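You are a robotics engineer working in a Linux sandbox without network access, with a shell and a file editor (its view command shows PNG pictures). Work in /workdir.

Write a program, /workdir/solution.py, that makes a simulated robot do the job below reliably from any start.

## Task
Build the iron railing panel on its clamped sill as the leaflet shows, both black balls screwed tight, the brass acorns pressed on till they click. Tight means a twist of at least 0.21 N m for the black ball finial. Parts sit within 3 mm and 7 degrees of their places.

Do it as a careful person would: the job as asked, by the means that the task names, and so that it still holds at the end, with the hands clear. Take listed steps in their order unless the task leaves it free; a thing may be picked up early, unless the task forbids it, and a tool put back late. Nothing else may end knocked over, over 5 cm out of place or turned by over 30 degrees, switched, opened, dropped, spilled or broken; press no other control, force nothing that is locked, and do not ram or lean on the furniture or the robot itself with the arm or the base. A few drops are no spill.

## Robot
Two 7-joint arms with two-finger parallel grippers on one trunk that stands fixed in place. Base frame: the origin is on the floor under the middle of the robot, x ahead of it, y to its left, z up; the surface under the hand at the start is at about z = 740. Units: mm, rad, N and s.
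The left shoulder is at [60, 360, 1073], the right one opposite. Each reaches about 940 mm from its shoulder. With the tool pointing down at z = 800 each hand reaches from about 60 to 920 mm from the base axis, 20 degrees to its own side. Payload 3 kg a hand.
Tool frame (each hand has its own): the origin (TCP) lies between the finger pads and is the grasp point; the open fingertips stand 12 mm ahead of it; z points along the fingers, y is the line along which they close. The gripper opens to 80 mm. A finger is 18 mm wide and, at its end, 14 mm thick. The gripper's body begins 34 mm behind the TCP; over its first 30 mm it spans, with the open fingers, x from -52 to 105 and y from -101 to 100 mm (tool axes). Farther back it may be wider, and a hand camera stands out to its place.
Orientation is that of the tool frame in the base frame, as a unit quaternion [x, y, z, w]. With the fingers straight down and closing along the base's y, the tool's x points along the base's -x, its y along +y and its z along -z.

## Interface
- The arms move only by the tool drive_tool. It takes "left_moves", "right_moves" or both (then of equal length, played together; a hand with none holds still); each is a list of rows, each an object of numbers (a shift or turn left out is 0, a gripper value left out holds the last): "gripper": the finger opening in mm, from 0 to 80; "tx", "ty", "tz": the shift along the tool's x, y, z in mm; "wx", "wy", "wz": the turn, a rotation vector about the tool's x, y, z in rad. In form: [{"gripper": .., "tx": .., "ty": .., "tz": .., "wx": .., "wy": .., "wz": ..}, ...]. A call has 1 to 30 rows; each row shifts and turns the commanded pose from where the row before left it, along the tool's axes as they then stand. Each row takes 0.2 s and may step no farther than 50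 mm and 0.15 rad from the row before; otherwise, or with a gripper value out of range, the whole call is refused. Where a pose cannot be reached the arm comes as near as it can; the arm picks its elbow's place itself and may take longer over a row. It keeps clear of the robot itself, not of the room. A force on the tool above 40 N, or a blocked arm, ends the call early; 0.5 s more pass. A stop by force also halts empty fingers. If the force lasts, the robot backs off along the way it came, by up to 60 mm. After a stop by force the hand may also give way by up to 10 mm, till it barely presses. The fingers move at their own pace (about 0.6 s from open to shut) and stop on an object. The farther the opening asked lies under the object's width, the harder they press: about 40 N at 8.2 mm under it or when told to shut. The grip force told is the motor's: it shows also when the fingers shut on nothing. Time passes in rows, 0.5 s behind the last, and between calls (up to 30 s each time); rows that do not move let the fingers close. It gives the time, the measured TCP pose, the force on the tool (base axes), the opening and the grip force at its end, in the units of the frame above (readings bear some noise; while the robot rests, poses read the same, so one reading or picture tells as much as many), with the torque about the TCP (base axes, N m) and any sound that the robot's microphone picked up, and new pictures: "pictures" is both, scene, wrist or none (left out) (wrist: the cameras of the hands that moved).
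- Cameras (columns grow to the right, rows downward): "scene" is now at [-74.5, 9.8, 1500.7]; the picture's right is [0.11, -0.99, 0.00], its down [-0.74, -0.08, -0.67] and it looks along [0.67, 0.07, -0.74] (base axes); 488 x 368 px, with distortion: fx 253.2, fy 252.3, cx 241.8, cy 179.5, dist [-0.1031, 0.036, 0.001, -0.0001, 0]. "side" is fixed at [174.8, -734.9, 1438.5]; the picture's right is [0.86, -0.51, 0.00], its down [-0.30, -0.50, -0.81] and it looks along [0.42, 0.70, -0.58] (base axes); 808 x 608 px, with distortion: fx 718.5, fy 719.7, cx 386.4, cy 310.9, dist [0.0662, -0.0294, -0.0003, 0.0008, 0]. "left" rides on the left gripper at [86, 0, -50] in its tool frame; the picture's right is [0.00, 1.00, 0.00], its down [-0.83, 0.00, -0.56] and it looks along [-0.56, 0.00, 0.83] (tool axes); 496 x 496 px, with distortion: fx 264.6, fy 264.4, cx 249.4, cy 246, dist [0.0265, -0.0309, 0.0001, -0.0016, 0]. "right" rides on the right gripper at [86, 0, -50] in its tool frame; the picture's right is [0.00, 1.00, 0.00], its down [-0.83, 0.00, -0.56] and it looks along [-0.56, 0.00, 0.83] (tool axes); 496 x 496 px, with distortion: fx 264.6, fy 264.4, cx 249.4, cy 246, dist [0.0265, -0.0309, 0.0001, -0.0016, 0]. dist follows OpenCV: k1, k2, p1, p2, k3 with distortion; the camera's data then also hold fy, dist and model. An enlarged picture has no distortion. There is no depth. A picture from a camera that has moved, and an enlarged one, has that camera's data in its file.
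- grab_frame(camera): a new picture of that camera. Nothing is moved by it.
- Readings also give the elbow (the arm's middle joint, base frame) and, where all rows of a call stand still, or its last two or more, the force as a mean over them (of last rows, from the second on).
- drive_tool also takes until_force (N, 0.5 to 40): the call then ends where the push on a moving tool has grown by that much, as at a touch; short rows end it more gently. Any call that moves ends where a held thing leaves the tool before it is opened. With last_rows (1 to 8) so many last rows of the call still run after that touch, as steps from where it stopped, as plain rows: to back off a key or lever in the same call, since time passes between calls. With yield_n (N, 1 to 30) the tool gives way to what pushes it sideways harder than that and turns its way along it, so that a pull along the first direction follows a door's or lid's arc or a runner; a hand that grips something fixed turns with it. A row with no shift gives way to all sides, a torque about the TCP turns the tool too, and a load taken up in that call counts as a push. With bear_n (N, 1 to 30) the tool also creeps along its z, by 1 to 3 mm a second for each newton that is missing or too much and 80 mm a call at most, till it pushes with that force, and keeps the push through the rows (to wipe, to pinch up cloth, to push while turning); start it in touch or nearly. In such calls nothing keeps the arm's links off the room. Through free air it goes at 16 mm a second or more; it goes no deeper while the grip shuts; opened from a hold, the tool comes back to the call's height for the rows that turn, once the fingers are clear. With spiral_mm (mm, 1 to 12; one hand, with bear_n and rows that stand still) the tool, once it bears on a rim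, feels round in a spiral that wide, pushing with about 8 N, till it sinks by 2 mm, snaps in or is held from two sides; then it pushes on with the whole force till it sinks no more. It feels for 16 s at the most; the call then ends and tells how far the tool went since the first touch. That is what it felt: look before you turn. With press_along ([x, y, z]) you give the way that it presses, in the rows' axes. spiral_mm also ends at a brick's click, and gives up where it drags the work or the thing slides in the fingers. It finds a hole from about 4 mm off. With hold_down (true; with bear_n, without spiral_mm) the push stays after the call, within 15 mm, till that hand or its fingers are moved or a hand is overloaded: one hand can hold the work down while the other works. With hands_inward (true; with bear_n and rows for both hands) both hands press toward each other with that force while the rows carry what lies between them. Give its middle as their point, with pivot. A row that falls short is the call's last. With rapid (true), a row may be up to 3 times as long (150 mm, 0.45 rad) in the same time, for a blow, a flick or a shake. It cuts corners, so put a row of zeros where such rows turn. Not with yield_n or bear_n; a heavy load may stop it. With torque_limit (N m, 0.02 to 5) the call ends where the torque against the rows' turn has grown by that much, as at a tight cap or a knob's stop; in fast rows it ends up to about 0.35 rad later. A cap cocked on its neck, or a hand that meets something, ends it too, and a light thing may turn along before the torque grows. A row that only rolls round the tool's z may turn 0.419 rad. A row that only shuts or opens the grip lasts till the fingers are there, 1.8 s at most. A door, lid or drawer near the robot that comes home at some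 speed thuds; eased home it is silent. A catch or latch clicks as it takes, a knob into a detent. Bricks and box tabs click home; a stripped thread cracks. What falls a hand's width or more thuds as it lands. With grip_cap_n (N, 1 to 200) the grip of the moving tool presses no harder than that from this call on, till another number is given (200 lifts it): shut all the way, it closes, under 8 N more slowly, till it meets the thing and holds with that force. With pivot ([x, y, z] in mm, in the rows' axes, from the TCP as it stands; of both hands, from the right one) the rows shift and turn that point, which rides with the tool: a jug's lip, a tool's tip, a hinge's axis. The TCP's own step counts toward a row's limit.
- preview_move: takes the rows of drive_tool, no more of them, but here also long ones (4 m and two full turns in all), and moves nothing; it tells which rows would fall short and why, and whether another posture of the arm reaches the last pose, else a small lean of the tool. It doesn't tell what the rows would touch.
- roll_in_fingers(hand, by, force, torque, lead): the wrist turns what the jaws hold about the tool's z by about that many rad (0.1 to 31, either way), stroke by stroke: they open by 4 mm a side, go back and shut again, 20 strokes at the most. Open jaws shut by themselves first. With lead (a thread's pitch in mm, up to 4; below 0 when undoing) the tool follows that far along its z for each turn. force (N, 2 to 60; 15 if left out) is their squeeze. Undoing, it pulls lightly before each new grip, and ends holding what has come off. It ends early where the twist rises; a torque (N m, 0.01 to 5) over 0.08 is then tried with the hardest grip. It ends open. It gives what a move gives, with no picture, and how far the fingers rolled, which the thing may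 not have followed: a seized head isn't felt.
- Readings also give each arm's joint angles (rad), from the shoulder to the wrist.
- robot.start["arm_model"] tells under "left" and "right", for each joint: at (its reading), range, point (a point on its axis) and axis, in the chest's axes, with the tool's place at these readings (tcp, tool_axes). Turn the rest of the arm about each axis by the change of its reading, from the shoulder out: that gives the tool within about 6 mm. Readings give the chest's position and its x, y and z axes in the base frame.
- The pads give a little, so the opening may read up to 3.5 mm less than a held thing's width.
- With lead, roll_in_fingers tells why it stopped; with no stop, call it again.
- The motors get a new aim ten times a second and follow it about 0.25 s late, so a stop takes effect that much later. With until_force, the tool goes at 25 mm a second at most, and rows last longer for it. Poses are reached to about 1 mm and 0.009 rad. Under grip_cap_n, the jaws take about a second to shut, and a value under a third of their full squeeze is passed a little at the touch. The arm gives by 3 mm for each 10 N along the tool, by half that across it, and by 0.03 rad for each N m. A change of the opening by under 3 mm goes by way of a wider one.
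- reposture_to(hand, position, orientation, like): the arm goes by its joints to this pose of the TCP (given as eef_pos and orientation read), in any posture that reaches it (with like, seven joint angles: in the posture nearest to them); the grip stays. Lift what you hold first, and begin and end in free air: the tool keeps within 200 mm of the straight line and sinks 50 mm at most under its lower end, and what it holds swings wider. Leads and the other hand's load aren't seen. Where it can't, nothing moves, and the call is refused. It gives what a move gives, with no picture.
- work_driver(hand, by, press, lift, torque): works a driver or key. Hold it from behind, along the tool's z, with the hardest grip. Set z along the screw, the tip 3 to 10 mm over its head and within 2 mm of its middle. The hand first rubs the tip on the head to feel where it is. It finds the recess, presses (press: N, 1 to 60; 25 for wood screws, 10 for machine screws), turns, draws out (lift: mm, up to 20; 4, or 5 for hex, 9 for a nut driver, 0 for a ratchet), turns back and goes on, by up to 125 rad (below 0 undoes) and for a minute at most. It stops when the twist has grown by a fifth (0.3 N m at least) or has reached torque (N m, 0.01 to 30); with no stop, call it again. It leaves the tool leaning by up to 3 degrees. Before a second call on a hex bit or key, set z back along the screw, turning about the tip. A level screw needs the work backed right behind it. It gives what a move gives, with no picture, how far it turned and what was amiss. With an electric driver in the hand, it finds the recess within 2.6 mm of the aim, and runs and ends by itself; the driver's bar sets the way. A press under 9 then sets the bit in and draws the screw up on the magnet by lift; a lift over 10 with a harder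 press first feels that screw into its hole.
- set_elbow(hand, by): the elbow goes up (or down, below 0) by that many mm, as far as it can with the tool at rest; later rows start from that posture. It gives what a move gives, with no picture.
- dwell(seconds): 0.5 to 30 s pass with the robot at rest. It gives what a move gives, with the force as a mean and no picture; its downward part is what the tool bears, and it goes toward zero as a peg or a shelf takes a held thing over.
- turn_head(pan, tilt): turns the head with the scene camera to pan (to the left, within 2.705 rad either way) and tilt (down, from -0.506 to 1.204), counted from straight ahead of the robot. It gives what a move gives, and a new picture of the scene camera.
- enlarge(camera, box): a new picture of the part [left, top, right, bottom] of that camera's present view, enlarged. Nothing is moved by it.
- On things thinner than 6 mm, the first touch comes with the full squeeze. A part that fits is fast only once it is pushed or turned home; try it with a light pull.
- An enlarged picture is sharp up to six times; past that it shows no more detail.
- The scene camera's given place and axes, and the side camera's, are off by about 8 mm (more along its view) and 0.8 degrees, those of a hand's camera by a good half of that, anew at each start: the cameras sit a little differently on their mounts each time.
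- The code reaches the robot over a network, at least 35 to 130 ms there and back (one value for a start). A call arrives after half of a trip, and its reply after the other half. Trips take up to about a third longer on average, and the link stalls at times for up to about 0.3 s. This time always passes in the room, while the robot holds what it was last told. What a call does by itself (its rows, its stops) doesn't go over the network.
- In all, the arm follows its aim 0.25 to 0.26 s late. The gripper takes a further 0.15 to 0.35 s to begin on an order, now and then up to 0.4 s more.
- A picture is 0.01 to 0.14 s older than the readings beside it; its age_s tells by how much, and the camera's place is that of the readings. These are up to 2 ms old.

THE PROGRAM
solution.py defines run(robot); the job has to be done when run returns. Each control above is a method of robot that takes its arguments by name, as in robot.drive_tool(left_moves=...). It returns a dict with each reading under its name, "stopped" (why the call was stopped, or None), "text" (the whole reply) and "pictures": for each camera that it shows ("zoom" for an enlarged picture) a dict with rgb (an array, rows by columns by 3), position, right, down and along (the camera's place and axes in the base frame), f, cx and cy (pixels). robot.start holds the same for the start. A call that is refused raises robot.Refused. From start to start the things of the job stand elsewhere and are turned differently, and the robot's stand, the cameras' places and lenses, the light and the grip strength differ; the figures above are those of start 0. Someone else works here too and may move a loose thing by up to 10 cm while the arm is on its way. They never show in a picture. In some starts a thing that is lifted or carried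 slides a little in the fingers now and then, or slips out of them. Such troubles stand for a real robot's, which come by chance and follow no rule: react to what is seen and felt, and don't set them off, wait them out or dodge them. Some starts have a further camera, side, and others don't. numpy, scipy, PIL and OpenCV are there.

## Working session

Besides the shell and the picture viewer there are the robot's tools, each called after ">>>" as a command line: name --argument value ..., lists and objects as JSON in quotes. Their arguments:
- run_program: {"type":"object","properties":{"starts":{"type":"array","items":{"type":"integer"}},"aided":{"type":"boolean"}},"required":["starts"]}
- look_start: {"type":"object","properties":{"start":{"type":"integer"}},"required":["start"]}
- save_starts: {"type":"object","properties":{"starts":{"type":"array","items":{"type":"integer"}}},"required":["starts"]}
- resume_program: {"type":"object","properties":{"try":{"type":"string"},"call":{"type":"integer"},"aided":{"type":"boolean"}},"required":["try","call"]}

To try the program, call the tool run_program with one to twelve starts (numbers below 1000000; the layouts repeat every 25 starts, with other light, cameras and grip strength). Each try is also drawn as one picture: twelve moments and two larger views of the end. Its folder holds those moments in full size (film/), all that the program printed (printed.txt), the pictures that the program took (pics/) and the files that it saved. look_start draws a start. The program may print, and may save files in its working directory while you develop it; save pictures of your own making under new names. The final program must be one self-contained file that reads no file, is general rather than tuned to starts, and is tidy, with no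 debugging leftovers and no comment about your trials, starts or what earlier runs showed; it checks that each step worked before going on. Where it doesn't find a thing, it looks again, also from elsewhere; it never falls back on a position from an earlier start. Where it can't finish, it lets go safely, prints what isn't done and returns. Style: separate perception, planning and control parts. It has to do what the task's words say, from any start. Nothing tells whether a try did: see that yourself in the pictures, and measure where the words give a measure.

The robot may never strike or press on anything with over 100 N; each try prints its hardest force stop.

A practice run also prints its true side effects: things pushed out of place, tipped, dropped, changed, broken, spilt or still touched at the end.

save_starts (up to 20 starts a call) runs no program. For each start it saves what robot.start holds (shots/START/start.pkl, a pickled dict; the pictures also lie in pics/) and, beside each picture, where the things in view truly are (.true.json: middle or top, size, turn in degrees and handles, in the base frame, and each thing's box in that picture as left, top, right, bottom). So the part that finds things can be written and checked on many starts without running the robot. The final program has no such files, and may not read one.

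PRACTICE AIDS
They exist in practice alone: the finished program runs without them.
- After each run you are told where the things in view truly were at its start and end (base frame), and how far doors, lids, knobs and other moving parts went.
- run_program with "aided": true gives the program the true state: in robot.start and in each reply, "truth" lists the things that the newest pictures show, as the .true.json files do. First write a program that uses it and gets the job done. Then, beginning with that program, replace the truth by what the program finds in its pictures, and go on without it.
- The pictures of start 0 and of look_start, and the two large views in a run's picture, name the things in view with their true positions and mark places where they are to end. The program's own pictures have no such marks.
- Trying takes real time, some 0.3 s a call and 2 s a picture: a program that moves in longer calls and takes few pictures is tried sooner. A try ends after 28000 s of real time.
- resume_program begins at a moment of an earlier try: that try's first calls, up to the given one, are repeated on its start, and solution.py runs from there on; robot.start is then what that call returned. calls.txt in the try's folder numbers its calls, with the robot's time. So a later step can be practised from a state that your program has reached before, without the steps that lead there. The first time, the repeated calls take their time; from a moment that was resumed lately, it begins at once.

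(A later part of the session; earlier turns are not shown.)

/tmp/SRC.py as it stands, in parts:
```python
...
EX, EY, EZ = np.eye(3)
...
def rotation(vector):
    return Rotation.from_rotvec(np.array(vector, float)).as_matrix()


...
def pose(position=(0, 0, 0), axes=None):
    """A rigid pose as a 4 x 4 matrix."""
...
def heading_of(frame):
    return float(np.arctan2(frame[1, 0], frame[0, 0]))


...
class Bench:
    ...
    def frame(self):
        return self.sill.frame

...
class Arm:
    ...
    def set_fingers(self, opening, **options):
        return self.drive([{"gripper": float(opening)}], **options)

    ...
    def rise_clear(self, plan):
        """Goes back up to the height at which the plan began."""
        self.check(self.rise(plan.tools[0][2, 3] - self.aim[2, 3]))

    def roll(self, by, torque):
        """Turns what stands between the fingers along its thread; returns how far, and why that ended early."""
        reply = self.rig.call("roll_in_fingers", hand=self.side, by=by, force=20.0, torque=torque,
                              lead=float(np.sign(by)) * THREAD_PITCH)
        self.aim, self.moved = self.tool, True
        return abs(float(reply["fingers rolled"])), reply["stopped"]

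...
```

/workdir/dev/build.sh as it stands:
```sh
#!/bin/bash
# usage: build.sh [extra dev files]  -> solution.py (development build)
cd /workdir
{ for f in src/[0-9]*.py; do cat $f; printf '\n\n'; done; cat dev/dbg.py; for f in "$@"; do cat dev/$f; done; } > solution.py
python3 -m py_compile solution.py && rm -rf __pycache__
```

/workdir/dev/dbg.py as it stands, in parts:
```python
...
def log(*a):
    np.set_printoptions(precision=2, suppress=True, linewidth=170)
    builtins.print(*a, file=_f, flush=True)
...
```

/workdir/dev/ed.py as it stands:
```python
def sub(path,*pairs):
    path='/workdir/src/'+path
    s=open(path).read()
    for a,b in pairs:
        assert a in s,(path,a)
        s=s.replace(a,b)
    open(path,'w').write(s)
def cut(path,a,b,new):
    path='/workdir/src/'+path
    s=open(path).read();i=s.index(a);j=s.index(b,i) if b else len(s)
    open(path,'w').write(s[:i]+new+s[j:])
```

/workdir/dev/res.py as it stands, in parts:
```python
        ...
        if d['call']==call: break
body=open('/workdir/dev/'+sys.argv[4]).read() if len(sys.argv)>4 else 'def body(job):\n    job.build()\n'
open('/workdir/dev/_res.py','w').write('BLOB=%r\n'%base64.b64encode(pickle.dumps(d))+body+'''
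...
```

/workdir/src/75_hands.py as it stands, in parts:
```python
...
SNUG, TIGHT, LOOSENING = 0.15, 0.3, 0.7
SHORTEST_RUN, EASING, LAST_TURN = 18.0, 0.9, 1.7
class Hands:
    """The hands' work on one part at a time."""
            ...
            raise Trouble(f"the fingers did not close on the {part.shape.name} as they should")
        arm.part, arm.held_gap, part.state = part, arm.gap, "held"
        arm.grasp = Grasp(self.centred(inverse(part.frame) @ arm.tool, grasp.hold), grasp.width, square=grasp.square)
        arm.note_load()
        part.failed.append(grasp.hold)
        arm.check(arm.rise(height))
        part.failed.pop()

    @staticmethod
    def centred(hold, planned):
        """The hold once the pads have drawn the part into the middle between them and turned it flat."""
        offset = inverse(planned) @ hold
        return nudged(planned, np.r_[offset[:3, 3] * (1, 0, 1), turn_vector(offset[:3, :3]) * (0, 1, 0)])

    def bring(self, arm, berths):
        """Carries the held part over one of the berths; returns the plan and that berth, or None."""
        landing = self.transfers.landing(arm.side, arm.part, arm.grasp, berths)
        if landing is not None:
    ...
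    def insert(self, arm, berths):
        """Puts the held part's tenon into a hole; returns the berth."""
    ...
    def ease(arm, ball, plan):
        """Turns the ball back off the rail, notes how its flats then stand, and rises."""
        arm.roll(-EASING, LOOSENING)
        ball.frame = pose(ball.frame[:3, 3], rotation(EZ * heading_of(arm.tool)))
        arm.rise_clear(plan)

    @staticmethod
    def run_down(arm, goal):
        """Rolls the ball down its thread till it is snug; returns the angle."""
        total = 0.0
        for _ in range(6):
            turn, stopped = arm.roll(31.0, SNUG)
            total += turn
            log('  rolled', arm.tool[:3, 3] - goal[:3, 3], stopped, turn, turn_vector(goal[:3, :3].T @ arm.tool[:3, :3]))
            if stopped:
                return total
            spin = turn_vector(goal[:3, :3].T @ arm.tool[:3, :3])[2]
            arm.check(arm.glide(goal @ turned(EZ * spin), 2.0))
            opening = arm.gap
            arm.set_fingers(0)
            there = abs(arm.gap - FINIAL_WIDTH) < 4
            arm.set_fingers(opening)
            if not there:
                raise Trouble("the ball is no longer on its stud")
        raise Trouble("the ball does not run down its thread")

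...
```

```bash
cd /workdir; cat runs/020_start4/out.txt | sed -e "s/\.0\b//g" | cut -c1-300
```

```text
-- call 647 t 1501.5 real 66 cpu 1
inspect ball [0, 1] 0.51 0.96 [  0.08 149.65 190.8 ] (0.3553636268196562, 0.18592531583518937)
   TRUTH reach_round [('plain', [565, -229, 835], -90, 0), ('plain', [565, 70, 835], -97, 0), ('black', [565, -229, 931], -44, 0), ('black', [565, 70, 931], 55, 0)]
  rolled [-0.28  0.02 -0.74] the twist at the wrist rose to the torque asked for 0.035 [-0.    0.    0.04]
   TRUTH ease [('plain', [565, -230, 835], -90, 0), ('plain', [565, 70, 835], -83, 0), ('black', [565, -230, 931], -44, 0), ('black', [565, 70, 931], 104, 0)]
post turn [2, 3] 0.62 0.92 [-0.05 -0.17  7.35]
  squared left 15.9 [-0.8  0.3  0.4] [-0.02  0.   -0.01] lean 1.31
   TRUTH square_up [('plain', [565, -230, 835], -90, 0), ('plain', [565, 70, 835], -90, 0), ('black', [565, -230, 931], -44, 0), ('black', [565, 70, 931], 96, 0)]
   TRUTH reach_round [('plain', [565, -230, 835], -90, 0), ('plain', [565, 70, 835], -90, 0), ('black', [565, -230, 931], -44, 0), ('black', [565, 70, 931], 96, 0)]
  pushing [-1.3 -0.4  7.8] 28.4 0.0003742801344082264
  snug [-0.2  0.7 -0.4] [ 0.01  0.01 -0.05] (0.5239465226865743, 0.6370158887700326)
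  twists [ 0.1 -0.9  0.4] [0.   0.15 0.18 0.17 0.18 0.27 0.25 0.25 0.35 0.32]
   TRUTH twist_tight [('plain', [565, -230, 835], -90, 0), ('plain', [565, 70, 835], -91, 0), ('black', [565, -230, 931], -44, 0), ('black', [566, 70, 931], 50, 0)]
post turn [4, 5] 0.61 0.99 [ 0.   -0.09 -0.34]
seated? ball [6] 0.51 0.87 [-1.97  0.43  2.25] lean 0.018
seated? ball [6, 7] 0.50 0.73 [0.45 0.15 0.09] lean 0.018
-- call 714 t 1613 real 238 cpu 5
inspect ball [8, 9, 10] 0.54 0.79 [   0.52 -149.17  190.8 ] (0.9805952741208768, 0.3500184861975647)
   TRUTH reach_round [('plain', [565, -230, 835], -90, 0), ('plain', [565, 70, 835], -91, 0), ('black', [565, -230, 931], -44, 0), ('black', [565, 70, 931], 50, 0)]
  rolled [-0.46  0.42 -0.24] the twist at the wrist rose to the torque asked for 0.035 [-0.   -0.    0.06]
   TRUTH ease [('plain', [565, -230, 835], -88, 0), ('plain', [565, 70, 835], -91, 0), ('black', [565, -230, 931], -17, 0), ('black', [565, 70, 931], 50, 0)]
post turn [11, 12] 0.59 0.98 [-0.06 -0.12  0.72]
   TRUTH reach_round [('plain', [565, -230, 835], -88, 0), ('plain', [565, 70, 835], -91, 0), ('black', [565, -230, 931], -17, 0), ('black', [565, 70, 931], 50, 0)]
  pushing [-1.   0.7  6.3] 28.5 0.006747790754696209
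  snug [ 1.1  0.1 -0.6] [ 0.    0.04 -0.1 ] (0.9624668152980798, 0.21430455798539733)
  twists [ 0.9  0.4 -0.5] [0.   0.16 0.14 0.14 0.18 0.22 0.23 0.26 0.24 0.23 0.31 0.29 0.38]
   TRUTH twist_tight [('plain', [565, -230, 835], -89, 0), ('plain', [565, 70, 835], -91, 0), ('black', [565, -230, 931], -42, 0), ('black', [565, 70, 931], 50, 0)]
post turn [13, 14] 0.60 0.98 [-0.04 -0.12  0.6 ]
seated? ball [15] 0.52 0.67 [-0.32  0.46  0.67] lean 0.026
seated? ball [15, 16] 0.50 0.60 [-0.19  0.07  0.4 ] lean 0.007
-- call 783 t 1728.8 real 388 cpu 9
   TRUTH balls [('plain', [565, -230, 835], -89, 0), ('plain', [565, 70, 835], -91, 0), ('black', [565, -230, 931], -42, 0), ('black', [565, 70, 931], 50, 0)]
-- call 785 t 1734 real 393 cpu 9
time 392.52227091789246 9.489364298
```

```bash
cd /workdir; cat > /tmp/e.py <<'E'
import sys; sys.path.insert(0,'/workdir/dev')
from ed import *
sub('75_hands.py',
('''        """Turns the ball back off the rail, notes how its flats then stand, and rises."""
        arm.roll(-EASING, LOOSENING)
        ball.frame = pose(ball.frame[:3, 3], rotation(EZ * heading_of(arm.tool)))
        arm.rise_clear(plan)
''','''        """Turns the ball back off the rail and leaves it."""
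        arm.roll(-EASING, LOOSENING)
        Hands.leave_ball(arm, ball, plan)

    @staticmethod
    def leave_ball(arm, ball, plan):
        """Notes that the ball's flats stand as the open fingers do, and rises."""
        ball.frame = pose(ball.frame[:3, 3], rotation(EZ * heading_of(arm.tool)))
        arm.rise_clear(plan)
'''),
('''        arm.set_fingers(opening)
        arm.rise_clear(plan)
        if not tight:''','''        arm.set_fingers(opening)
        self.leave_ball(arm, ball, plan)
        if not tight:'''))
sub('75_hands.py',('''    @staticmethod
    def ease(arm, ball, plan):''','''    def ease(self, arm, ball, plan):'''),("Hands.leave_ball","self.leave_ball"))
E
python3 /tmp/e.py; cat > dev/e6.py <<'E'
_run=run
def run(robot):
    try: _run(robot)
    except Exception: log(traceback.format_exc())
    log('time',time.time()-_t0,time.process_time())
E
dev/build.sh e6.py; df -h /workdir | tail -1; du -sh runs
```

```text
/dev/vda        252G  2.5G   79G   3% /
901M	runs
```

>>> run_program --starts '[25,26,27,28,30,31,33,34,35,38,46,48]'

```text
start 25: the program ran to its end; ended at 1780 s after 925 calls; force stops 0; side effects: none; picture: runs/021_start25/film.png
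truly, at the start (base frame, mm): twisted bar middle [655.0, 465.0, 835.0], turned -90.0 degrees; twisted bar middle [655.0, 405.0, 835.0], turned -90.0 degrees; twisted bar middle [655.0, 345.0, 835.0], turned -90.0 degrees; plain end post middle [555.0, 435.0, 834.0], turned -90.0 degrees; plain end post middle [555.0, 375.0, 834.0], turned -90.0 degrees; heart scroll middle [853.0, -306.0, 748.0], turned -61.0 degrees; heart scroll middle [435.0, -194.0, 748.0], turned -52.0 degrees; heart scroll middle [558.0, -127.0, 752.0], turned -127.0 degrees; heart scroll middle [798.0, -180.0, 748.0], turned 91.0 degrees; punched top rail middle [500.0, 105.0, 751.0], turned -105.0 degrees; black ball finial middle [479.0, 543.0, 759.0], turned 129.0 degrees; black ball finial middle [737.0, 218.0, 759.0], turned 40.0 degrees; brass acorn finial middle [631.0, -409.0, 761.0], turned -78.0 degrees; brass acorn finial middle [667.0, -33.0, 761.0], turned -64.0 degrees; brass acorn finial middle [745.0, -95.0, 761.0], turned 165.0 degrees
truly, at the end (base frame, mm): twisted bar middle [615.0, 145.0, 836.0], turned -90.0 degrees; twisted bar middle [615.0, 70.0, 836.0], turned -90.0 degrees; twisted bar middle [615.0, -5.0, 836.0], turned -90.0 degrees; plain end post middle [615.0, -80.0, 835.0], turned -90.0 degrees; plain end post middle [615.0, 219.0, 835.0], turned -90.0 degrees; heart scroll middle [615.0, 183.0, 793.0], turned 90.0 degrees; heart scroll middle [615.0, 33.0, 793.0], turned 90.0 degrees; heart scroll middle [614.0, -43.0, 793.0], turned 90.0 degrees; heart scroll middle [615.0, 108.0, 793.0], turned 90.0 degrees; punched top rail middle [615.0, 70.0, 908.0], turned -90.0 degrees; black ball finial middle [615.0, 219.0, 931.0], turned 140.0 degrees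; black ball finial middle [615.0, -80.0, 931.0], turned 49.0 degrees; brass acorn finial middle [615.0, 145.0, 934.0], turned -78.0 degrees; brass acorn finial middle [615.0, -6.0, 934.0], turned -176.0 degrees; brass acorn finial middle [615.0, 70.0, 934.0], turned 8.0 degrees
Setback: there is no place to lay the ball down.
Setback: the scroll cannot be put in as it is held.
Setback: the rail does not sit in its place.
The panel is built.

start 26: the program ran to its end; ended at 686 s after 388 calls; force stops 0; side effects: none; picture: runs/021_start26/film.png
truly, at the start (base frame, mm): twisted bar middle [605.0, 365.0, 835.0], turned -90.0 degrees; twisted bar middle [605.0, 305.0, 835.0], turned -90.0 degrees; twisted bar middle [605.0, 245.0, 835.0], turned -90.0 degrees; plain end post middle [505.0, 335.0, 834.0], turned -90.0 degrees; plain end post middle [505.0, 275.0, 834.0], turned -90.0 degrees; heart scroll middle [753.0, -276.0, 748.0], turned 120.0 degrees; heart scroll middle [520.0, -63.0, 753.0], turned -149.0 degrees; heart scroll middle [521.0, -180.0, 753.0], turned -24.0 degrees; heart scroll middle [632.0, -60.0, 750.0], turned -119.0 degrees; punched top rail middle [400.0, -69.0, 756.0], turned -97.0 degrees; black ball finial middle [482.0, 76.0, 759.0], turned 63.0 degrees; black ball finial middle [664.0, 307.0, 759.0], turned 161.0 degrees; brass acorn finial middle [474.0, -392.0, 761.0], turned 159.0 degrees; brass acorn finial middle [470.0, -284.0, 761.0], turned -86.0 degrees; brass acorn finial middle [384.0, -363.0, 761.0], turned 114.0 degrees; leaflet middle [817.0, 37.0, 873.0], turned -86.0 degrees
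truly, at the end (base frame, mm): twisted bar middle [605.0, 365.0, 835.0], turned -90.0 degrees; twisted bar middle [605.0, 305.0, 835.0], turned -90.0 degrees; twisted bar middle [605.0, 245.0, 835.0], turned -90.0 degrees; plain end post middle [505.0, 335.0, 834.0], turned -90.0 degrees; plain end post middle [505.0, 275.0, 834.0], turned -90.0 degrees; heart scroll middle [565.0, 8.0, 793.0], turned 90.0 degrees; heart scroll middle [565.0, 82.0, 793.0], turned -90.0 degrees; heart scroll middle [521.0, -180.0, 753.0], turned -24.0 degrees; heart scroll middle [565.0, -143.0, 793.0], turned 90.0 degrees; punched top rail middle [400.0, -69.0, 756.0], turned -97.0 degrees; black ball finial middle [482.0, 76.0, 759.0], turned 63.0 degrees; black ball finial middle [664.0, 307.0, 759.0], turned 161.0 degrees; brass acorn finial middle [474.0, -392.0, 761.0], turned 159.0 degrees; brass acorn finial middle [470.0, -284.0, 761.0], turned -86.0 degrees; brass acorn finial middle [384.0, -363.0, 761.0], turned 114.0 degrees
Setback: the scroll has slipped in the right hand.
Setback: the scroll has slipped in the left hand.
Setback: the scroll has slipped in the left hand.
Setback: no scroll can be taken hold of.
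Setback: no scroll can be taken hold of.
Setback: no scroll can be taken hold of.
Setback: no scroll can be taken hold of.
Setback: no scroll can be taken hold of.
Setback: no scroll can be taken hold of.
Setback: no scroll can be taken hold of.
Setback: no scroll can be taken hold of.
Not done: 1 x scroll, 3 x bar, 2 x post, 1 x rail, 2 x ball, 3 x acorn not fitted.

start 27: the program ran to its end; ended at 580 s after 355 calls; force stops 0; side effects: none; picture: runs/021_start27/film.png
truly, at the start (base frame, mm): twisted bar middle [555.0, 365.0, 835.0], turned -90.0 degrees; twisted bar middle [555.0, 305.0, 835.0], turned -90.0 degrees; twisted bar middle [555.0, 245.0, 835.0], turned -90.0 degrees; plain end post middle [455.0, 335.0, 834.0], turned -90.0 degrees; plain end post middle [455.0, 275.0, 834.0], turned -90.0 degrees; heart scroll middle [471.0, -42.0, 753.0], turned -150.0 degrees; heart scroll middle [320.0, -437.0, 748.0], turned 14.0 degrees; heart scroll middle [406.0, -374.0, 748.0], turned -2.0 degrees; heart scroll middle [658.0, -86.0, 748.0], turned -3.0 degrees; punched top rail middle [355.0, -27.0, 756.0], turned -94.0 degrees; black ball finial middle [575.0, 125.0, 759.0], turned -102.0 degrees; black ball finial middle [672.0, 244.0, 759.0], turned -176.0 degrees; brass acorn finial middle [477.0, -250.0, 761.0], turned 172.0 degrees; brass acorn finial middle [605.0, -234.0, 761.0], turned 132.0 degrees; brass acorn finial middle [777.0, -278.0, 761.0], turned 38.0 degrees; leaflet middle [830.0, -8.0, 873.0], turned -94.0 degrees
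truly, at the end (base frame, mm): twisted bar middle [555.0, 365.0, 835.0], turned -90.0 degrees; twisted bar middle [555.0, 305.0, 835.0], turned -90.0 degrees; twisted bar middle [555.0, 245.0, 835.0], turned -90.0 degrees; plain end post middle [455.0, 335.0, 834.0], turned -90.0 degrees; plain end post middle [455.0, 275.0, 834.0], turned -90.0 degrees; heart scroll middle [515.0, -68.0, 793.0], turned -90.0 degrees; heart scroll middle [515.0, 8.0, 793.0], turned -90.0 degrees; heart scroll middle [515.0, -143.0, 793.0], turned -90.0 degrees; heart scroll middle [658.0, -86.0, 748.0], turned -3.0 degrees; punched top rail middle [355.0, -27.0, 756.0], turned -94.0 degrees; black ball finial middle [675.0, 344.0, 759.0], turned -67.0 degrees; black ball finial middle [672.0, 244.0, 759.0], turned -176.0 degrees; brass acorn finial middle [477.0, -250.0, 761.0], turned 172.0 degrees; brass acorn finial middle [605.0, -234.0, 761.0], turned 132.0 degrees; brass acorn finial middle [777.0, -278.0, 761.0], turned 38.0 degrees
Setback: there is no place to lay the ball down.
Setback: no scroll can be taken hold of.
Setback: no scroll can be taken hold of.
Setback: no scroll can be taken hold of.
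Setback: no scroll can be taken hold of.
Setback: no scroll can be taken hold of.
Setback: no scroll can be taken hold of.
Setback: no scroll can be taken hold of.
Setback: no scroll can be taken hold of.
Setback: no scroll can be taken hold of.
Setback: no scroll can be taken hold of.
Setback: no scroll can be taken hold of.
Not done: 1 x scroll, 3 x bar, 2 x post, 1 x rail, 2 x ball, 3 x acorn not fitted.

start 28: the program ran to its end; ended at 1726 s after 852 calls; force stops 0; side effects: none; picture: runs/021_start28/film.png
truly, at the start (base frame, mm): twisted bar middle [605.0, 465.0, 835.0], turned -90.0 degrees; twisted bar middle [605.0, 405.0, 835.0], turned -90.0 degrees; twisted bar middle [605.0, 345.0, 835.0], turned -90.0 degrees; plain end post middle [505.0, 435.0, 834.0], turned -90.0 degrees; plain end post middle [505.0, 375.0, 834.0], turned -90.0 degrees; heart scroll middle [352.0, -65.0, 748.0], turned -90.0 degrees; heart scroll middle [841.0, -280.0, 748.0], turned -3.0 degrees; heart scroll middle [520.0, -29.0, 760.0], turned 64.0 degrees; heart scroll middle [439.0, -391.0, 748.0], turned 96.0 degrees; punched top rail middle [462.0, 56.0, 752.0], turned -100.0 degrees; black ball finial middle [739.0, 404.0, 759.0], turned 18.0 degrees; black ball finial middle [366.0, 282.0, 759.0], turned -106.0 degrees; brass acorn finial middle [482.0, -187.0, 761.0], turned -158.0 degrees; brass acorn finial middle [415.0, -260.0, 761.0], turned -47.0 degrees; brass acorn finial middle [662.0, -261.0, 761.0], turned 98.0 degrees; leaflet middle [843.0, 56.0, 873.0], turned -95.0 degrees
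truly, at the end (base frame, mm): twisted bar middle [565.0, 145.0, 836.0], turned -90.0 degrees; twisted bar middle [566.0, -5.0, 836.0], turned -90.0 degrees; twisted bar middle [565.0, 70.0, 836.0], turned -91.0 degrees; plain end post middle [566.0, 220.0, 835.0], turned -91.0 degrees; plain end post middle [566.0, -80.0, 835.0], turned -91.0 degrees; heart scroll middle [565.0, -43.0, 793.0], turned -90.0 degrees; heart scroll middle [565.0, 33.0, 793.0], turned 90.0 degrees; heart scroll middle [565.0, 107.0, 793.0], turned 90.0 degrees; heart scroll middle [565.0, 183.0, 793.0], turned 90.0 degrees; punched top rail middle [566.0, 70.0, 908.0], turned -90.0 degrees; black ball finial middle [567.0, 220.0, 931.0], turned 7.0 degrees; black ball finial middle [567.0, -80.0, 931.0], turned 3.0 degrees; brass acorn finial middle [567.0, -5.0, 934.0], turned 179.0 degrees; brass acorn finial middle [567.0, 145.0, 934.0], turned -47.0 degrees; brass acorn finial middle [564.0, 70.0, 934.0], turned 76.0 degrees
The panel is built.

start 30: the program ran to its end; ended at 1863 s after 940 calls; force stops 0; side effects: none; picture: runs/021_start30/film.png
truly, at the start (base frame, mm): twisted bar middle [455.0, 315.0, 835.0], turned -90.0 degrees; twisted bar middle [455.0, 255.0, 835.0], turned -90.0 degrees; twisted bar middle [455.0, 195.0, 835.0], turned -90.0 degrees; plain end post middle [355.0, 285.0, 834.0], turned -90.0 degrees; plain end post middle [355.0, 225.0, 834.0], turned -90.0 degrees; heart scroll middle [493.0, -136.0, 748.0], turned -178.0 degrees; heart scroll middle [285.0, -520.0, 748.0], turned -62.0 degrees; heart scroll middle [222.0, -274.0, 748.0], turned 162.0 degrees; heart scroll middle [484.0, -235.0, 748.0], turned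 -13.0 degrees; punched top rail middle [327.0, -84.0, 750.0], turned -85.0 degrees; black ball finial middle [365.0, 372.0, 759.0], turned -96.0 degrees; black ball finial middle [550.0, 156.0, 759.0], turned 65.0 degrees; brass acorn finial middle [387.0, -300.0, 761.0], turned 70.0 degrees; brass acorn finial middle [540.0, -424.0, 761.0], turned -175.0 degrees; brass acorn finial middle [396.0, -542.0, 761.0], turned -165.0 degrees; leaflet middle [697.0, -151.0, 873.0], turned -106.0 degrees
truly, at the end (base frame, mm): twisted bar middle [415.0, -80.0, 836.0], turned -90.0 degrees; twisted bar middle [416.0, -5.0, 836.0], turned -90.0 degrees; twisted bar middle [416.0, -155.0, 836.0], turned -90.0 degrees; plain end post middle [416.0, 70.0, 835.0], turned -90.0 degrees; plain end post middle [416.0, -230.0, 835.0], turned 89.0 degrees; heart scroll middle [415.0, 32.0, 793.0], turned 90.0 degrees; heart scroll middle [415.0, -42.0, 793.0], turned -90.0 degrees; heart scroll middle [415.0, -118.0, 793.0], turned 90.0 degrees; heart scroll middle [415.0, -193.0, 793.0], turned 90.0 degrees; punched top rail middle [416.0, -81.0, 908.0], turned -90.0 degrees; black ball finial middle [417.0, 70.0, 931.0], turned -130.0 degrees; black ball finial middle [417.0, -230.0, 931.0], turned 46.0 degrees; brass acorn finial middle [415.0, -80.0, 934.0], turned -88.0 degrees; brass acorn finial middle [417.0, -5.0, 934.0], turned 27.0 degrees; brass acorn finial middle [416.0, -155.0, 934.0], turned 36.0 degrees
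Setback: the rail has slipped in the left hand.
The panel is built.

start 31: the program ran to its end; ended at 1787 s after 926 calls; force stops 0; side effects: none; picture: runs/021_start31/film.png
truly, at the start (base frame, mm): twisted bar middle [605.0, 415.0, 835.0], turned -90.0 degrees; twisted bar middle [605.0, 355.0, 835.0], turned -90.0 degrees; twisted bar middle [605.0, 295.0, 835.0], turned -90.0 degrees; plain end post middle [505.0, 385.0, 834.0], turned -90.0 degrees; plain end post middle [505.0, 325.0, 834.0], turned -90.0 degrees; heart scroll middle [499.0, -10.0, 748.0], turned -8.0 degrees; heart scroll middle [472.0, -214.0, 748.0], turned -100.0 degrees; heart scroll middle [480.0, -388.0, 748.0], turned 138.0 degrees; heart scroll middle [459.0, -482.0, 748.0], turned 53.0 degrees; punched top rail middle [425.0, 20.0, 756.0], turned -90.0 degrees; black ball finial middle [621.0, 115.0, 759.0], turned 129.0 degrees; black ball finial middle [474.0, 140.0, 759.0], turned 175.0 degrees; brass acorn finial middle [365.0, 68.0, 761.0], turned 8.0 degrees; brass acorn finial middle [514.0, -74.0, 761.0], turned -119.0 degrees; brass acorn finial middle [371.0, -84.0, 761.0], turned 123.0 degrees; leaflet middle [842.0, -79.0, 873.0], turned -83.0 degrees
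truly, at the end (base frame, mm): twisted bar middle [565.0, 95.0, 836.0], turned -90.0 degrees; twisted bar middle [565.0, 20.0, 836.0], turned -90.0 degrees; twisted bar middle [565.0, -55.0, 836.0], turned -90.0 degrees; plain end post middle [565.0, 169.0, 835.0], turned -90.0 degrees; plain end post middle [565.0, -130.0, 835.0], turned -92.0 degrees; heart scroll middle [565.0, -92.0, 793.0], turned 91.0 degrees; heart scroll middle [565.0, -18.0, 793.0], turned -90.0 degrees; heart scroll middle [565.0, 57.0, 793.0], turned 90.0 degrees; heart scroll middle [565.0, 132.0, 793.0], turned 90.0 degrees; punched top rail middle [566.0, 19.0, 908.0], turned -90.0 degrees; black ball finial middle [565.0, 169.0, 931.0], turned 139.0 degrees; black ball finial middle [565.0, -130.0, 931.0], turned 137.0 degrees; brass acorn finial middle [565.0, 95.0, 934.0], turned 9.0 degrees; brass acorn finial middle [565.0, -54.0, 934.0], turned -141.0 degrees; brass acorn finial middle [565.0, 20.0, 934.0], turned 100.0 degrees
Setback: the scroll cannot be put in as it is held.
The panel is built.

start 33: the program ran to its end; ended at 1796 s after 947 calls; force stops 0; side effects: none; picture: runs/021_start33/film.png
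truly, at the start (base frame, mm): twisted bar middle [605.0, 415.0, 835.0], turned -90.0 degrees; twisted bar middle [605.0, 355.0, 835.0], turned -90.0 degrees; twisted bar middle [605.0, 295.0, 835.0], turned -90.0 degrees; plain end post middle [505.0, 385.0, 834.0], turned -90.0 degrees; plain end post middle [505.0, 325.0, 834.0], turned -90.0 degrees; heart scroll middle [730.0, -400.0, 748.0], turned -60.0 degrees; heart scroll middle [574.0, -435.0, 757.0], turned -110.0 degrees; heart scroll middle [629.0, 19.0, 750.0], turned -47.0 degrees; heart scroll middle [408.0, -397.0, 748.0], turned -178.0 degrees; punched top rail middle [441.0, -26.0, 756.0], turned -99.0 degrees; black ball finial middle [778.0, 303.0, 759.0], turned 111.0 degrees; black ball finial middle [390.0, 255.0, 759.0], turned 67.0 degrees; brass acorn finial middle [640.0, -117.0, 761.0], turned 70.0 degrees; brass acorn finial middle [425.0, -285.0, 761.0], turned -65.0 degrees; brass acorn finial middle [370.0, -115.0, 761.0], turned -83.0 degrees; leaflet middle [837.0, -62.0, 873.0], turned -77.0 degrees
truly, at the end (base frame, mm): twisted bar middle [565.0, 94.0, 836.0], turned -90.0 degrees; twisted bar middle [565.0, 20.0, 836.0], turned -91.0 degrees; twisted bar middle [565.0, -55.0, 836.0], turned -90.0 degrees; plain end post middle [565.0, 170.0, 835.0], turned -91.0 degrees; plain end post middle [565.0, -130.0, 835.0], turned -91.0 degrees; heart scroll middle [565.0, 57.0, 793.0], turned 90.0 degrees; heart scroll middle [565.0, -92.0, 793.0], turned -90.0 degrees; heart scroll middle [565.0, -18.0, 793.0], turned 90.0 degrees; heart scroll middle [565.0, 132.0, 793.0], turned 90.0 degrees; punched top rail middle [566.0, 19.0, 908.0], turned -90.0 degrees; black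 ball finial middle [565.0, 170.0, 931.0], turned 138.0 degrees; black ball finial middle [565.0, -130.0, 931.0], turned 46.0 degrees; brass acorn finial middle [565.0, -55.0, 934.0], turned 47.0 degrees; brass acorn finial middle [565.0, 94.0, 934.0], turned -21.0 degrees; brass acorn finial middle [565.0, 20.0, 934.0], turned -106.0 degrees
Setback: the bar cannot be put in as it is held.
Setback: the rail did not go over the pins.
The panel is built.

start 34: the program ran to its end; ended at 596 s after 338 calls; force stops 0; side effects: none; picture: runs/021_start34/film.png
truly, at the start (base frame, mm): twisted bar middle [505.0, 365.0, 835.0], turned -90.0 degrees; twisted bar middle [505.0, 305.0, 835.0], turned -90.0 degrees; twisted bar middle [505.0, 245.0, 835.0], turned -90.0 degrees; plain end post middle [405.0, 335.0, 834.0], turned -90.0 degrees; plain end post middle [405.0, 275.0, 834.0], turned -90.0 degrees; heart scroll middle [513.0, -24.0, 752.0], turned 19.0 degrees; heart scroll middle [265.0, -238.0, 748.0], turned 92.0 degrees; heart scroll middle [471.0, -281.0, 765.0], turned 11.0 degrees; heart scroll middle [430.0, -199.0, 756.0], turned -12.0 degrees; punched top rail middle [322.0, 82.0, 756.0], turned -86.0 degrees; black ball finial middle [585.0, 168.0, 759.0], turned 10.0 degrees; black ball finial middle [677.0, 289.0, 759.0], turned -177.0 degrees; brass acorn finial middle [289.0, -457.0, 761.0], turned -174.0 degrees; brass acorn finial middle [340.0, -342.0, 761.0], turned 132.0 degrees; brass acorn finial middle [725.0, -296.0, 761.0], turned 115.0 degrees; leaflet middle [773.0, 8.0, 873.0], turned -89.0 degrees
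truly, at the end (base frame, mm): twisted bar middle [505.0, 365.0, 835.0], turned -90.0 degrees; twisted bar middle [505.0, 305.0, 835.0], turned -90.0 degrees; twisted bar middle [505.0, 245.0, 835.0], turned -90.0 degrees; plain end post middle [405.0, 335.0, 834.0], turned -90.0 degrees; plain end post middle [405.0, 275.0, 834.0], turned -90.0 degrees; heart scroll middle [465.0, 7.0, 793.0], turned -90.0 degrees; heart scroll middle [465.0, -67.0, 793.0], turned 90.0 degrees; heart scroll middle [465.0, -142.0, 793.0], turned -90.0 degrees; heart scroll middle [430.0, -199.0, 756.0], turned -12.0 degrees; punched top rail middle [322.0, 82.0, 756.0], turned -86.0 degrees; black ball finial middle [585.0, 168.0, 759.0], turned 10.0 degrees; black ball finial middle [677.0, 289.0, 759.0], turned -177.0 degrees; brass acorn finial middle [289.0, -457.0, 761.0], turned -174.0 degrees; brass acorn finial middle [340.0, -342.0, 761.0], turned 132.0 degrees; brass acorn finial middle [725.0, -296.0, 761.0], turned 115.0 degrees
Setback: the scroll has slipped in the right hand.
Setback: no scroll can be taken hold of.
Setback: no scroll can be taken hold of.
Setback: no scroll can be taken hold of.
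Setback: no scroll can be taken hold of.
Setback: no scroll can be taken hold of.
Setback: no scroll can be taken hold of.
Setback: no scroll can be taken hold of.
Setback: no scroll can be taken hold of.
Setback: no scroll can be taken hold of.
Setback: no scroll can be taken hold of.
Setback: no scroll can be taken hold of.
Not done: 1 x scroll, 3 x bar, 2 x post, 1 x rail, 2 x ball, 3 x acorn not fitted.

start 35: the program ran to its end; ended at 1207 s after 722 calls; force stops 0; side effects: none; picture: runs/021_start35/film.png
truly, at the start (base frame, mm): twisted bar middle [555.0, 415.0, 835.0], turned -90.0 degrees; twisted bar middle [555.0, 355.0, 835.0], turned -90.0 degrees; twisted bar middle [555.0, 295.0, 835.0], turned -90.0 degrees; plain end post middle [455.0, 385.0, 834.0], turned -90.0 degrees; plain end post middle [455.0, 325.0, 834.0], turned -90.0 degrees; heart scroll middle [576.0, -109.0, 750.0], turned -127.0 degrees; heart scroll middle [422.0, -281.0, 748.0], turned -12.0 degrees; heart scroll middle [332.0, 35.0, 748.0], turned -5.0 degrees; heart scroll middle [313.0, -283.0, 748.0], turned -51.0 degrees; punched top rail middle [412.0, 50.0, 753.0], turned -93.0 degrees; black ball finial middle [468.0, 124.0, 759.0], turned 55.0 degrees; black ball finial middle [662.0, 73.0, 759.0], turned -97.0 degrees; brass acorn finial middle [666.0, -167.0, 761.0], turned 153.0 degrees; brass acorn finial middle [470.0, -486.0, 761.0], turned -135.0 degrees; brass acorn finial middle [311.0, -110.0, 761.0], turned -89.0 degrees; leaflet middle [822.0, -48.0, 873.0], turned -85.0 degrees
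truly, at the end (base frame, mm): twisted bar middle [515.0, 94.0, 836.0], turned -90.0 degrees; twisted bar middle [515.0, 19.0, 836.0], turned -90.0 degrees; twisted bar middle [515.0, -55.0, 836.0], turned -90.0 degrees; plain end post middle [515.0, -130.0, 835.0], turned -90.0 degrees; plain end post middle [515.0, 170.0, 835.0], turned -90.0 degrees; heart scroll middle [515.0, 58.0, 793.0], turned 90.0 degrees; heart scroll middle [515.0, -92.0, 793.0], turned -90.0 degrees; heart scroll middle [516.0, 132.0, 793.0], turned -90.0 degrees; heart scroll middle [515.0, -18.0, 793.0], turned -90.0 degrees; punched top rail middle [523.0, 517.0, 752.0], turned -1.0 degrees; black ball finial middle [701.0, 244.0, 759.0], turned 23.0 degrees; black ball finial middle [662.0, 73.0, 759.0], turned -97.0 degrees; brass acorn finial middle [666.0, -167.0, 761.0], turned 153.0 degrees; brass acorn finial middle [470.0, -486.0, 761.0], turned -135.0 degrees; brass acorn finial middle [311.0, -110.0, 761.0], turned -89.0 degrees
Setback: the rail has slipped in the left hand.
Setback: the scroll has slipped in the right hand.
Setback: no rail can be taken hold of.
Setback: no rail can be taken hold of.
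Setback: no rail can be taken hold of.
Setback: no rail can be taken hold of.
Setback: no rail can be taken hold of.
Setback: no rail can be taken hold of.
Setback: no rail can be taken hold of.
Setback: no rail can be taken hold of.
Setback: no rail can be taken hold of.
Setback: no rail can be taken hold of.
Setback: no rail can be taken hold of.
Not done: 1 x rail, 2 x ball, 3 x acorn not fitted.

start 38: the program ran to its end; ended at 623 s after 385 calls; force stops 0; side effects: none; picture: runs/021_start38/film.png
truly, at the start (base frame, mm): twisted bar middle [605.0, 315.0, 835.0], turned -90.0 degrees; twisted bar middle [605.0, 255.0, 835.0], turned -90.0 degrees; twisted bar middle [605.0, 195.0, 835.0], turned -90.0 degrees; plain end post middle [505.0, 285.0, 834.0], turned -90.0 degrees; plain end post middle [505.0, 225.0, 834.0], turned -90.0 degrees; heart scroll middle [393.0, -437.0, 748.0], turned -27.0 degrees; heart scroll middle [508.0, -200.0, 750.0], turned 6.0 degrees; heart scroll middle [490.0, -142.0, 754.0], turned 140.0 degrees; heart scroll middle [616.0, -176.0, 750.0], turned 178.0 degrees; punched top rail middle [432.0, -82.0, 756.0], turned -85.0 degrees; black ball finial middle [439.0, 226.0, 759.0], turned 100.0 degrees; black ball finial middle [393.0, 278.0, 759.0], turned 6.0 degrees; brass acorn finial middle [390.0, -333.0, 761.0], turned -152.0 degrees; brass acorn finial middle [694.0, -319.0, 761.0], turned -134.0 degrees; brass acorn finial middle [569.0, -557.0, 761.0], turned 20.0 degrees; leaflet middle [775.0, -37.0, 873.0], turned -94.0 degrees
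truly, at the end (base frame, mm): twisted bar middle [605.0, 315.0, 835.0], turned -90.0 degrees; twisted bar middle [605.0, 255.0, 835.0], turned -90.0 degrees; twisted bar middle [605.0, 195.0, 835.0], turned -90.0 degrees; plain end post middle [505.0, 285.0, 834.0], turned -90.0 degrees; plain end post middle [505.0, 225.0, 834.0], turned -90.0 degrees; heart scroll middle [565.0, -43.0, 793.0], turned 90.0 degrees; heart scroll middle [565.0, -117.0, 793.0], turned 90.0 degrees; heart scroll middle [565.0, 33.0, 793.0], turned -90.0 degrees; heart scroll middle [616.0, -176.0, 750.0], turned 178.0 degrees; punched top rail middle [432.0, -82.0, 756.0], turned -85.0 degrees; black ball finial middle [439.0, 226.0, 759.0], turned 100.0 degrees; black ball finial middle [393.0, 278.0, 759.0], turned 6.0 degrees; brass acorn finial middle [390.0, -333.0, 761.0], turned -152.0 degrees; brass acorn finial middle [763.0, -293.0, 754.0], turned -45.0 degrees; brass acorn finial middle [569.0, -557.0, 761.0], turned 20.0 degrees
Setback: the scroll has slipped in the right hand.
Setback: no scroll can be taken hold of.
Setback: no scroll can be taken hold of.
Setback: no scroll can be taken hold of.
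Setback: no scroll can be taken hold of.
Setback: no scroll can be taken hold of.
Setback: no scroll can be taken hold of.
Setback: no scroll can be taken hold of.
Setback: no scroll can be taken hold of.
Setback: no scroll can be taken hold of.
Setback: no scroll can be taken hold of.
Not done: 1 x scroll, 3 x bar, 2 x post, 1 x rail, 2 x ball, 3 x acorn not fitted.

start 46: the program ran to its end; ended at 538 s after 316 calls; force stops 0; side effects: none; picture: runs/021_start46/film.png
truly, at the start (base frame, mm): twisted bar middle [555.0, 465.0, 835.0], turned -90.0 degrees; twisted bar middle [555.0, 405.0, 835.0], turned -90.0 degrees; twisted bar middle [555.0, 345.0, 835.0], turned -90.0 degrees; plain end post middle [455.0, 435.0, 834.0], turned -90.0 degrees; plain end post middle [455.0, 375.0, 834.0], turned -90.0 degrees; heart scroll middle [570.0, 81.0, 750.0], turned 176.0 degrees; heart scroll middle [372.0, -228.0, 748.0], turned -23.0 degrees; heart scroll middle [555.0, -89.0, 755.0], turned 23.0 degrees; heart scroll middle [455.0, -26.0, 750.0], turned 4.0 degrees; punched top rail middle [386.0, 39.0, 756.0], turned -88.0 degrees; black ball finial middle [333.0, 296.0, 759.0], turned -125.0 degrees; black ball finial middle [431.0, 563.0, 759.0], turned 147.0 degrees; brass acorn finial middle [386.0, -398.0, 761.0], turned -123.0 degrees; brass acorn finial middle [337.0, -86.0, 761.0], turned 83.0 degrees; brass acorn finial middle [454.0, -168.0, 761.0], turned 163.0 degrees; leaflet middle [783.0, -23.0, 873.0], turned -103.0 degrees
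truly, at the end (base frame, mm): twisted bar middle [555.0, 465.0, 835.0], turned -90.0 degrees; twisted bar middle [555.0, 405.0, 835.0], turned -90.0 degrees; twisted bar middle [555.0, 345.0, 835.0], turned -90.0 degrees; plain end post middle [455.0, 435.0, 834.0], turned -90.0 degrees; plain end post middle [455.0, 375.0, 834.0], turned -90.0 degrees; heart scroll middle [515.0, 108.0, 793.0], turned -90.0 degrees; heart scroll middle [515.0, 33.0, 793.0], turned -90.0 degrees; heart scroll middle [555.0, -89.0, 755.0], turned 23.0 degrees; heart scroll middle [515.0, 182.0, 793.0], turned 90.0 degrees; punched top rail middle [386.0, 39.0, 756.0], turned -88.0 degrees; black ball finial middle [333.0, 296.0, 759.0], turned -125.0 degrees; black ball finial middle [431.0, 563.0, 759.0], turned 147.0 degrees; brass acorn finial middle [386.0, -398.0, 761.0], turned -123.0 degrees; brass acorn finial middle [337.0, -86.0, 761.0], turned 83.0 degrees; brass acorn finial middle [454.0, -168.0, 761.0], turned 163.0 degrees
Setback: no scroll can be taken hold of.
Setback: no scroll can be taken hold of.
Setback: no scroll can be taken hold of.
Setback: no scroll can be taken hold of.
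Setback: no scroll can be taken hold of.
Setback: no scroll can be taken hold of.
Setback: no scroll can be taken hold of.
Setback: no scroll can be taken hold of.
Setback: no scroll can be taken hold of.
Setback: no scroll can be taken hold of.
Setback: no scroll can be taken hold of.
Not done: 1 x scroll, 3 x bar, 2 x post, 1 x rail, 2 x ball, 3 x acorn not fitted.

start 48: the program ran to its end; ended at 1765 s after 900 calls; force stops 0; side effects: none; picture: runs/021_start48/film.png
truly, at the start (base frame, mm): twisted bar middle [605.0, 415.0, 835.0], turned -90.0 degrees; twisted bar middle [605.0, 355.0, 835.0], turned -90.0 degrees; twisted bar middle [605.0, 295.0, 835.0], turned -90.0 degrees; plain end post middle [505.0, 385.0, 834.0], turned -90.0 degrees; plain end post middle [505.0, 325.0, 834.0], turned -90.0 degrees; heart scroll middle [458.0, -231.0, 748.0], turned -63.0 degrees; heart scroll middle [517.0, -430.0, 752.0], turned 140.0 degrees; heart scroll middle [791.0, -201.0, 748.0], turned 143.0 degrees; heart scroll middle [510.0, -501.0, 748.0], turned -9.0 degrees; punched top rail middle [469.0, 19.0, 744.0], turned -90.0 degrees; black ball finial middle [691.0, 300.0, 759.0], turned 83.0 degrees; black ball finial middle [657.0, 75.0, 759.0], turned 128.0 degrees; brass acorn finial middle [369.0, -363.0, 761.0], turned 81.0 degrees; brass acorn finial middle [716.0, -331.0, 761.0], turned 105.0 degrees; brass acorn finial middle [466.0, -337.0, 761.0], turned -146.0 degrees; leaflet middle [869.0, 90.0, 873.0], turned -98.0 degrees
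truly, at the end (base frame, mm): twisted bar middle [565.0, 20.0, 836.0], turned -90.0 degrees; twisted bar middle [565.0, 95.0, 836.0], turned -90.0 degrees; twisted bar middle [565.0, -55.0, 836.0], turned -90.0 degrees; plain end post middle [565.0, 169.0, 835.0], turned -90.0 degrees; plain end post middle [565.0, -130.0, 835.0], turned -90.0 degrees; heart scroll middle [565.0, 133.0, 793.0], turned 90.0 degrees; heart scroll middle [565.0, -18.0, 793.0], turned -90.0 degrees; heart scroll middle [565.0, 57.0, 793.0], turned 90.0 degrees; heart scroll middle [565.0, -93.0, 793.0], turned -90.0 degrees; punched top rail middle [565.0, 19.0, 908.0], turned -90.0 degrees; black ball finial middle [565.0, -130.0, 931.0], turned 47.0 degrees; black ball finial middle [565.0, 169.0, 931.0], turned 141.0 degrees; brass acorn finial middle [565.0, 96.0, 934.0], turned 126.0 degrees; brass acorn finial middle [565.0, 20.0, 934.0], turned -53.0 degrees; brass acorn finial middle [565.0, -55.0, 934.0], turned 56.0 degrees
Setback: there is no place to lay the ball down.
Setback: the scroll is no longer where it was.
The panel is built.
```

```bash
cd /workdir; for s in 26 27; do echo == $s; grep -v "^-- call\|found?\|^calib\|^sill\|^batten\|^rack\|^block\|^leaflet\|still there\|seated\|^held\|^insert" runs/021_start$s/out.txt | cut -c1-170 | head -32; tail -2 runs/021_start$s/out.txt; done
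```

```text
== 26
inspect scroll [17, 18] 1.00 0.91 [-45.41 -32.41  12.7 ] (1.024950872750584, 0.014415880712200381)
transfer scroll [-45.41 -32.41  12.7 ] -> table [ 210.   -399.5     7.75] right width 52 cost 2.55 leans 0.13 0.00
grip scroll right short 0.9 gap 51.7 of 52.0 [ 0.  -0.4 -0.8] lean 0.13
set down scroll [ 210.   -399.5     7.75] short -0.6
inspect scroll [20, 21] 1.00 0.89 [ 210.29 -374.56    7.75] (0.4912982424985174, 0.0031388522156406634)
inspect scroll [22, 23] 0.98 0.88 [ 66.58 -29.92   9.88] (0.4272587446338825, 0.009033337605342476)
transfer scroll [ 66.58 -29.92   9.88] -> table [231.22 387.75   7.75] left width 16 cost 3.00 leans 0.09 0.00
grip scroll left short 0.0 gap 15.5 of 16.0 [ 0.7  0.  -0.4] lean 0.09
set down scroll [231.22 387.75   7.75] short -0.1
inspect scroll [25, 26, 27] 1.00 0.69 [209.61 400.03   7.75] (0.6557785255613289, 0.015637234864971802)
  again 1.00 0.69 [209.61 400.03   8.2 ]
inspect scroll [28, 29] 0.97 0.89 [ -44.5  -150.2    12.57] (0.9072713961158323, 0.012931984107544453)
inspect scroll [30, 31] 1.00 0.90 [ 188.12 -244.95    7.75] (0.4216891349879438, 0.0006743256302520513)
transfer scroll [ 188.12 -244.95    7.75] -> seat [ 0.  37.5 28.8] right width 52 cost 6.91 leans 0.00 1.57
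grip scroll right short 0.3 gap 52.1 of 52.0 [-0.5 -1.1  0. ] lean 0.00
transfer scroll [ 210.29 -374.56    7.75] -> seat [  0.  112.5  28.8] right width 52 cost 4.37 leans 0.26 1.31
grip scroll right short 0.7 gap 51.8 of 52.0 [ 0.  -0.2  0.4] lean 0.28
TROUBLE the scroll has slipped in the right hand 192 
inspect scroll [40, 41] 1.00 0.86 [ 250.41 -328.44    7.88] (0.7225317292876867, 0.003212503893687524)
transfer scroll [ 250.41 -328.44    7.88] -> seat [  0.  112.5  28.8] right width 52 cost 4.47 leans 0.28 1.31
grip scroll right short 0.0 gap 51.7 of 52.0 [-0.4 -0.2  0.3] lean 0.28
transfer scroll [209.61 400.03   7.75] -> seat [   0.  -112.5   28.8] left width 52 cost 5.71 leans 0.00 1.57
grip scroll left short -0.2 gap 51.9 of 52.0 [1.2 0.1 0. ] lean 0.00
TROUBLE the scroll has slipped in the left hand 252 
TROUBLE the scroll has slipped in the left hand 253 
inspect scroll [50, 51, 52] 1.00 0.70 [215.14 395.61   7.75] (0.26157317326567314, 0.0022439617613326437)
  again 1.00 0.70 [215.14 395.61   8.27]
transfer scroll [215.14 395.61   7.75] -> seat [   0.  -112.5   28.8] left width 52 cost 5.63 leans 0.00 1.57
grip scroll left short 0.5 gap 51.7 of 52.0 [-0.4 -0.8  0.1] lean 0.00
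TROUBLE no scroll can be taken hold of 305 
inspect scroll [58, 59] 0.99 0.83 [ -44.48 -150.02   12.46] (0.29293693838603246, 0.005532405311145364)
TROUBLE no scroll can be taken hold of 315 
-- call 388 t 685.6 real 958 cpu 91
time 957.7540409564972 90.855459059
== 27
inspect scroll [17, 18, 19] 0.96 0.83 [-43.95 -10.79  12.82] (0.55182514124626, 0.007423464590433385)
transfer scroll [-43.95 -10.79  12.82] -> table [ 188.78 -387.25    7.75] right width 52 cost 2.70 leans 0.21 0.26
grip scroll right short 0.9 gap 51.9 of 52.0 [-0.4 -0.3 -0.5] lean 0.20
set down scroll [ 188.78 -387.25    7.75] short -0.6
inspect scroll [21, 22] 1.00 0.89 [ 209.43 -375.3     7.75] (0.6628257746428567, 0.004839789006675284)
inspect ball [23, 24] 1.00 0.92 [ 60.93 154.89  19.  ] (0.8616372584143707, 0.008796687408585531)
transfer ball [ 60.93 154.89  19.  ] -> table [160. 375.   0.] left width 28 cost 5.02 leans 0.00 0.00
grip ball left short 0.0 gap 28.2 of 28.0 [0.6 0.5 0.4] lean 0.00
TROUBLE there is no place to lay the ball down 110 
set down ball [160. 375.   0.] short 0.0
inspect scroll [26, 27, 28] 1.00 0.77 [142.56 -56.22   7.75] (0.4686988560286835, 0.013149095847856104)
inspect scroll [29, 30] 1.00 0.82 [-110.16 -343.64    7.75] (0.5179369303343322, 0.0008276613482812078)
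transfer scroll [-110.16 -343.64    7.75] -> seat [  0.  -37.5  28.8] right width 52 cost 3.37 leans 0.79 0.79
grip scroll right short -0.5 gap 51.9 of 52.0 [ 0.4  0.5 -0.3] lean 0.79
transfer scroll [ 209.43 -375.3     7.75] -> seat [  0.  -37.5  28.8] right width 52 cost 4.15 leans 0.52 1.05
grip scroll right short 0.8 gap 51.8 of 52.0 [-0.2  0.5  0. ] lean 0.52
inspect scroll [41, 42] 1.00 0.87 [-196.25 -406.66    7.75] (0.6563107114750315, 0.014455486788416636)
transfer scroll [-196.25 -406.66    7.75] -> seat [  0.  112.5  28.8] right width 52 cost 3.38 leans 0.79 0.79
grip scroll right short -0.6 gap 52.0 of 52.0 [-0.5  0.5 -0.1] lean 0.79
TROUBLE no scroll can be taken hold of 246 
inspect scroll [48, 49] 1.00 0.81 [142.41 -56.21   7.75] (0.14901008355218862, 0.00022973472939612764)
TROUBLE no scroll can be taken hold of 254 
inspect scroll [50, 51] 1.00 0.82 [142.63 -56.26   7.75] (0.22878836223341648, 6.41015724962333e-05)
TROUBLE no scroll can be taken hold of 262 
inspect scroll [52, 53] 1.00 0.81 [142.5  -56.27   7.75] (0.13079725248944238, 9.849101549382742e-06)
TROUBLE no scroll can be taken hold of 270 
inspect scroll [54, 55] 1.00 0.80 [142.49 -56.27   7.75] (0.006618566980430571, 4.5995374197860804e-05)
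TROUBLE no scroll can be taken hold of 278 
inspect scroll [56, 57, 58] 1.00 0.77 [142.62 -56.33   7.75] (0.1392112866059483, 7.994627269701092e-05)
TROUBLE no scroll can be taken hold of 291 
inspect scroll [59, 60, 61] 1.00 0.78 [142.55 -56.25   7.75] (0.1161505274424702, 0.0009502557935747335)
TROUBLE no scroll can be taken hold of 308 
-- call 355 t 580.2 real 903 cpu 89
time 903.0825781822205 89.3247649
```

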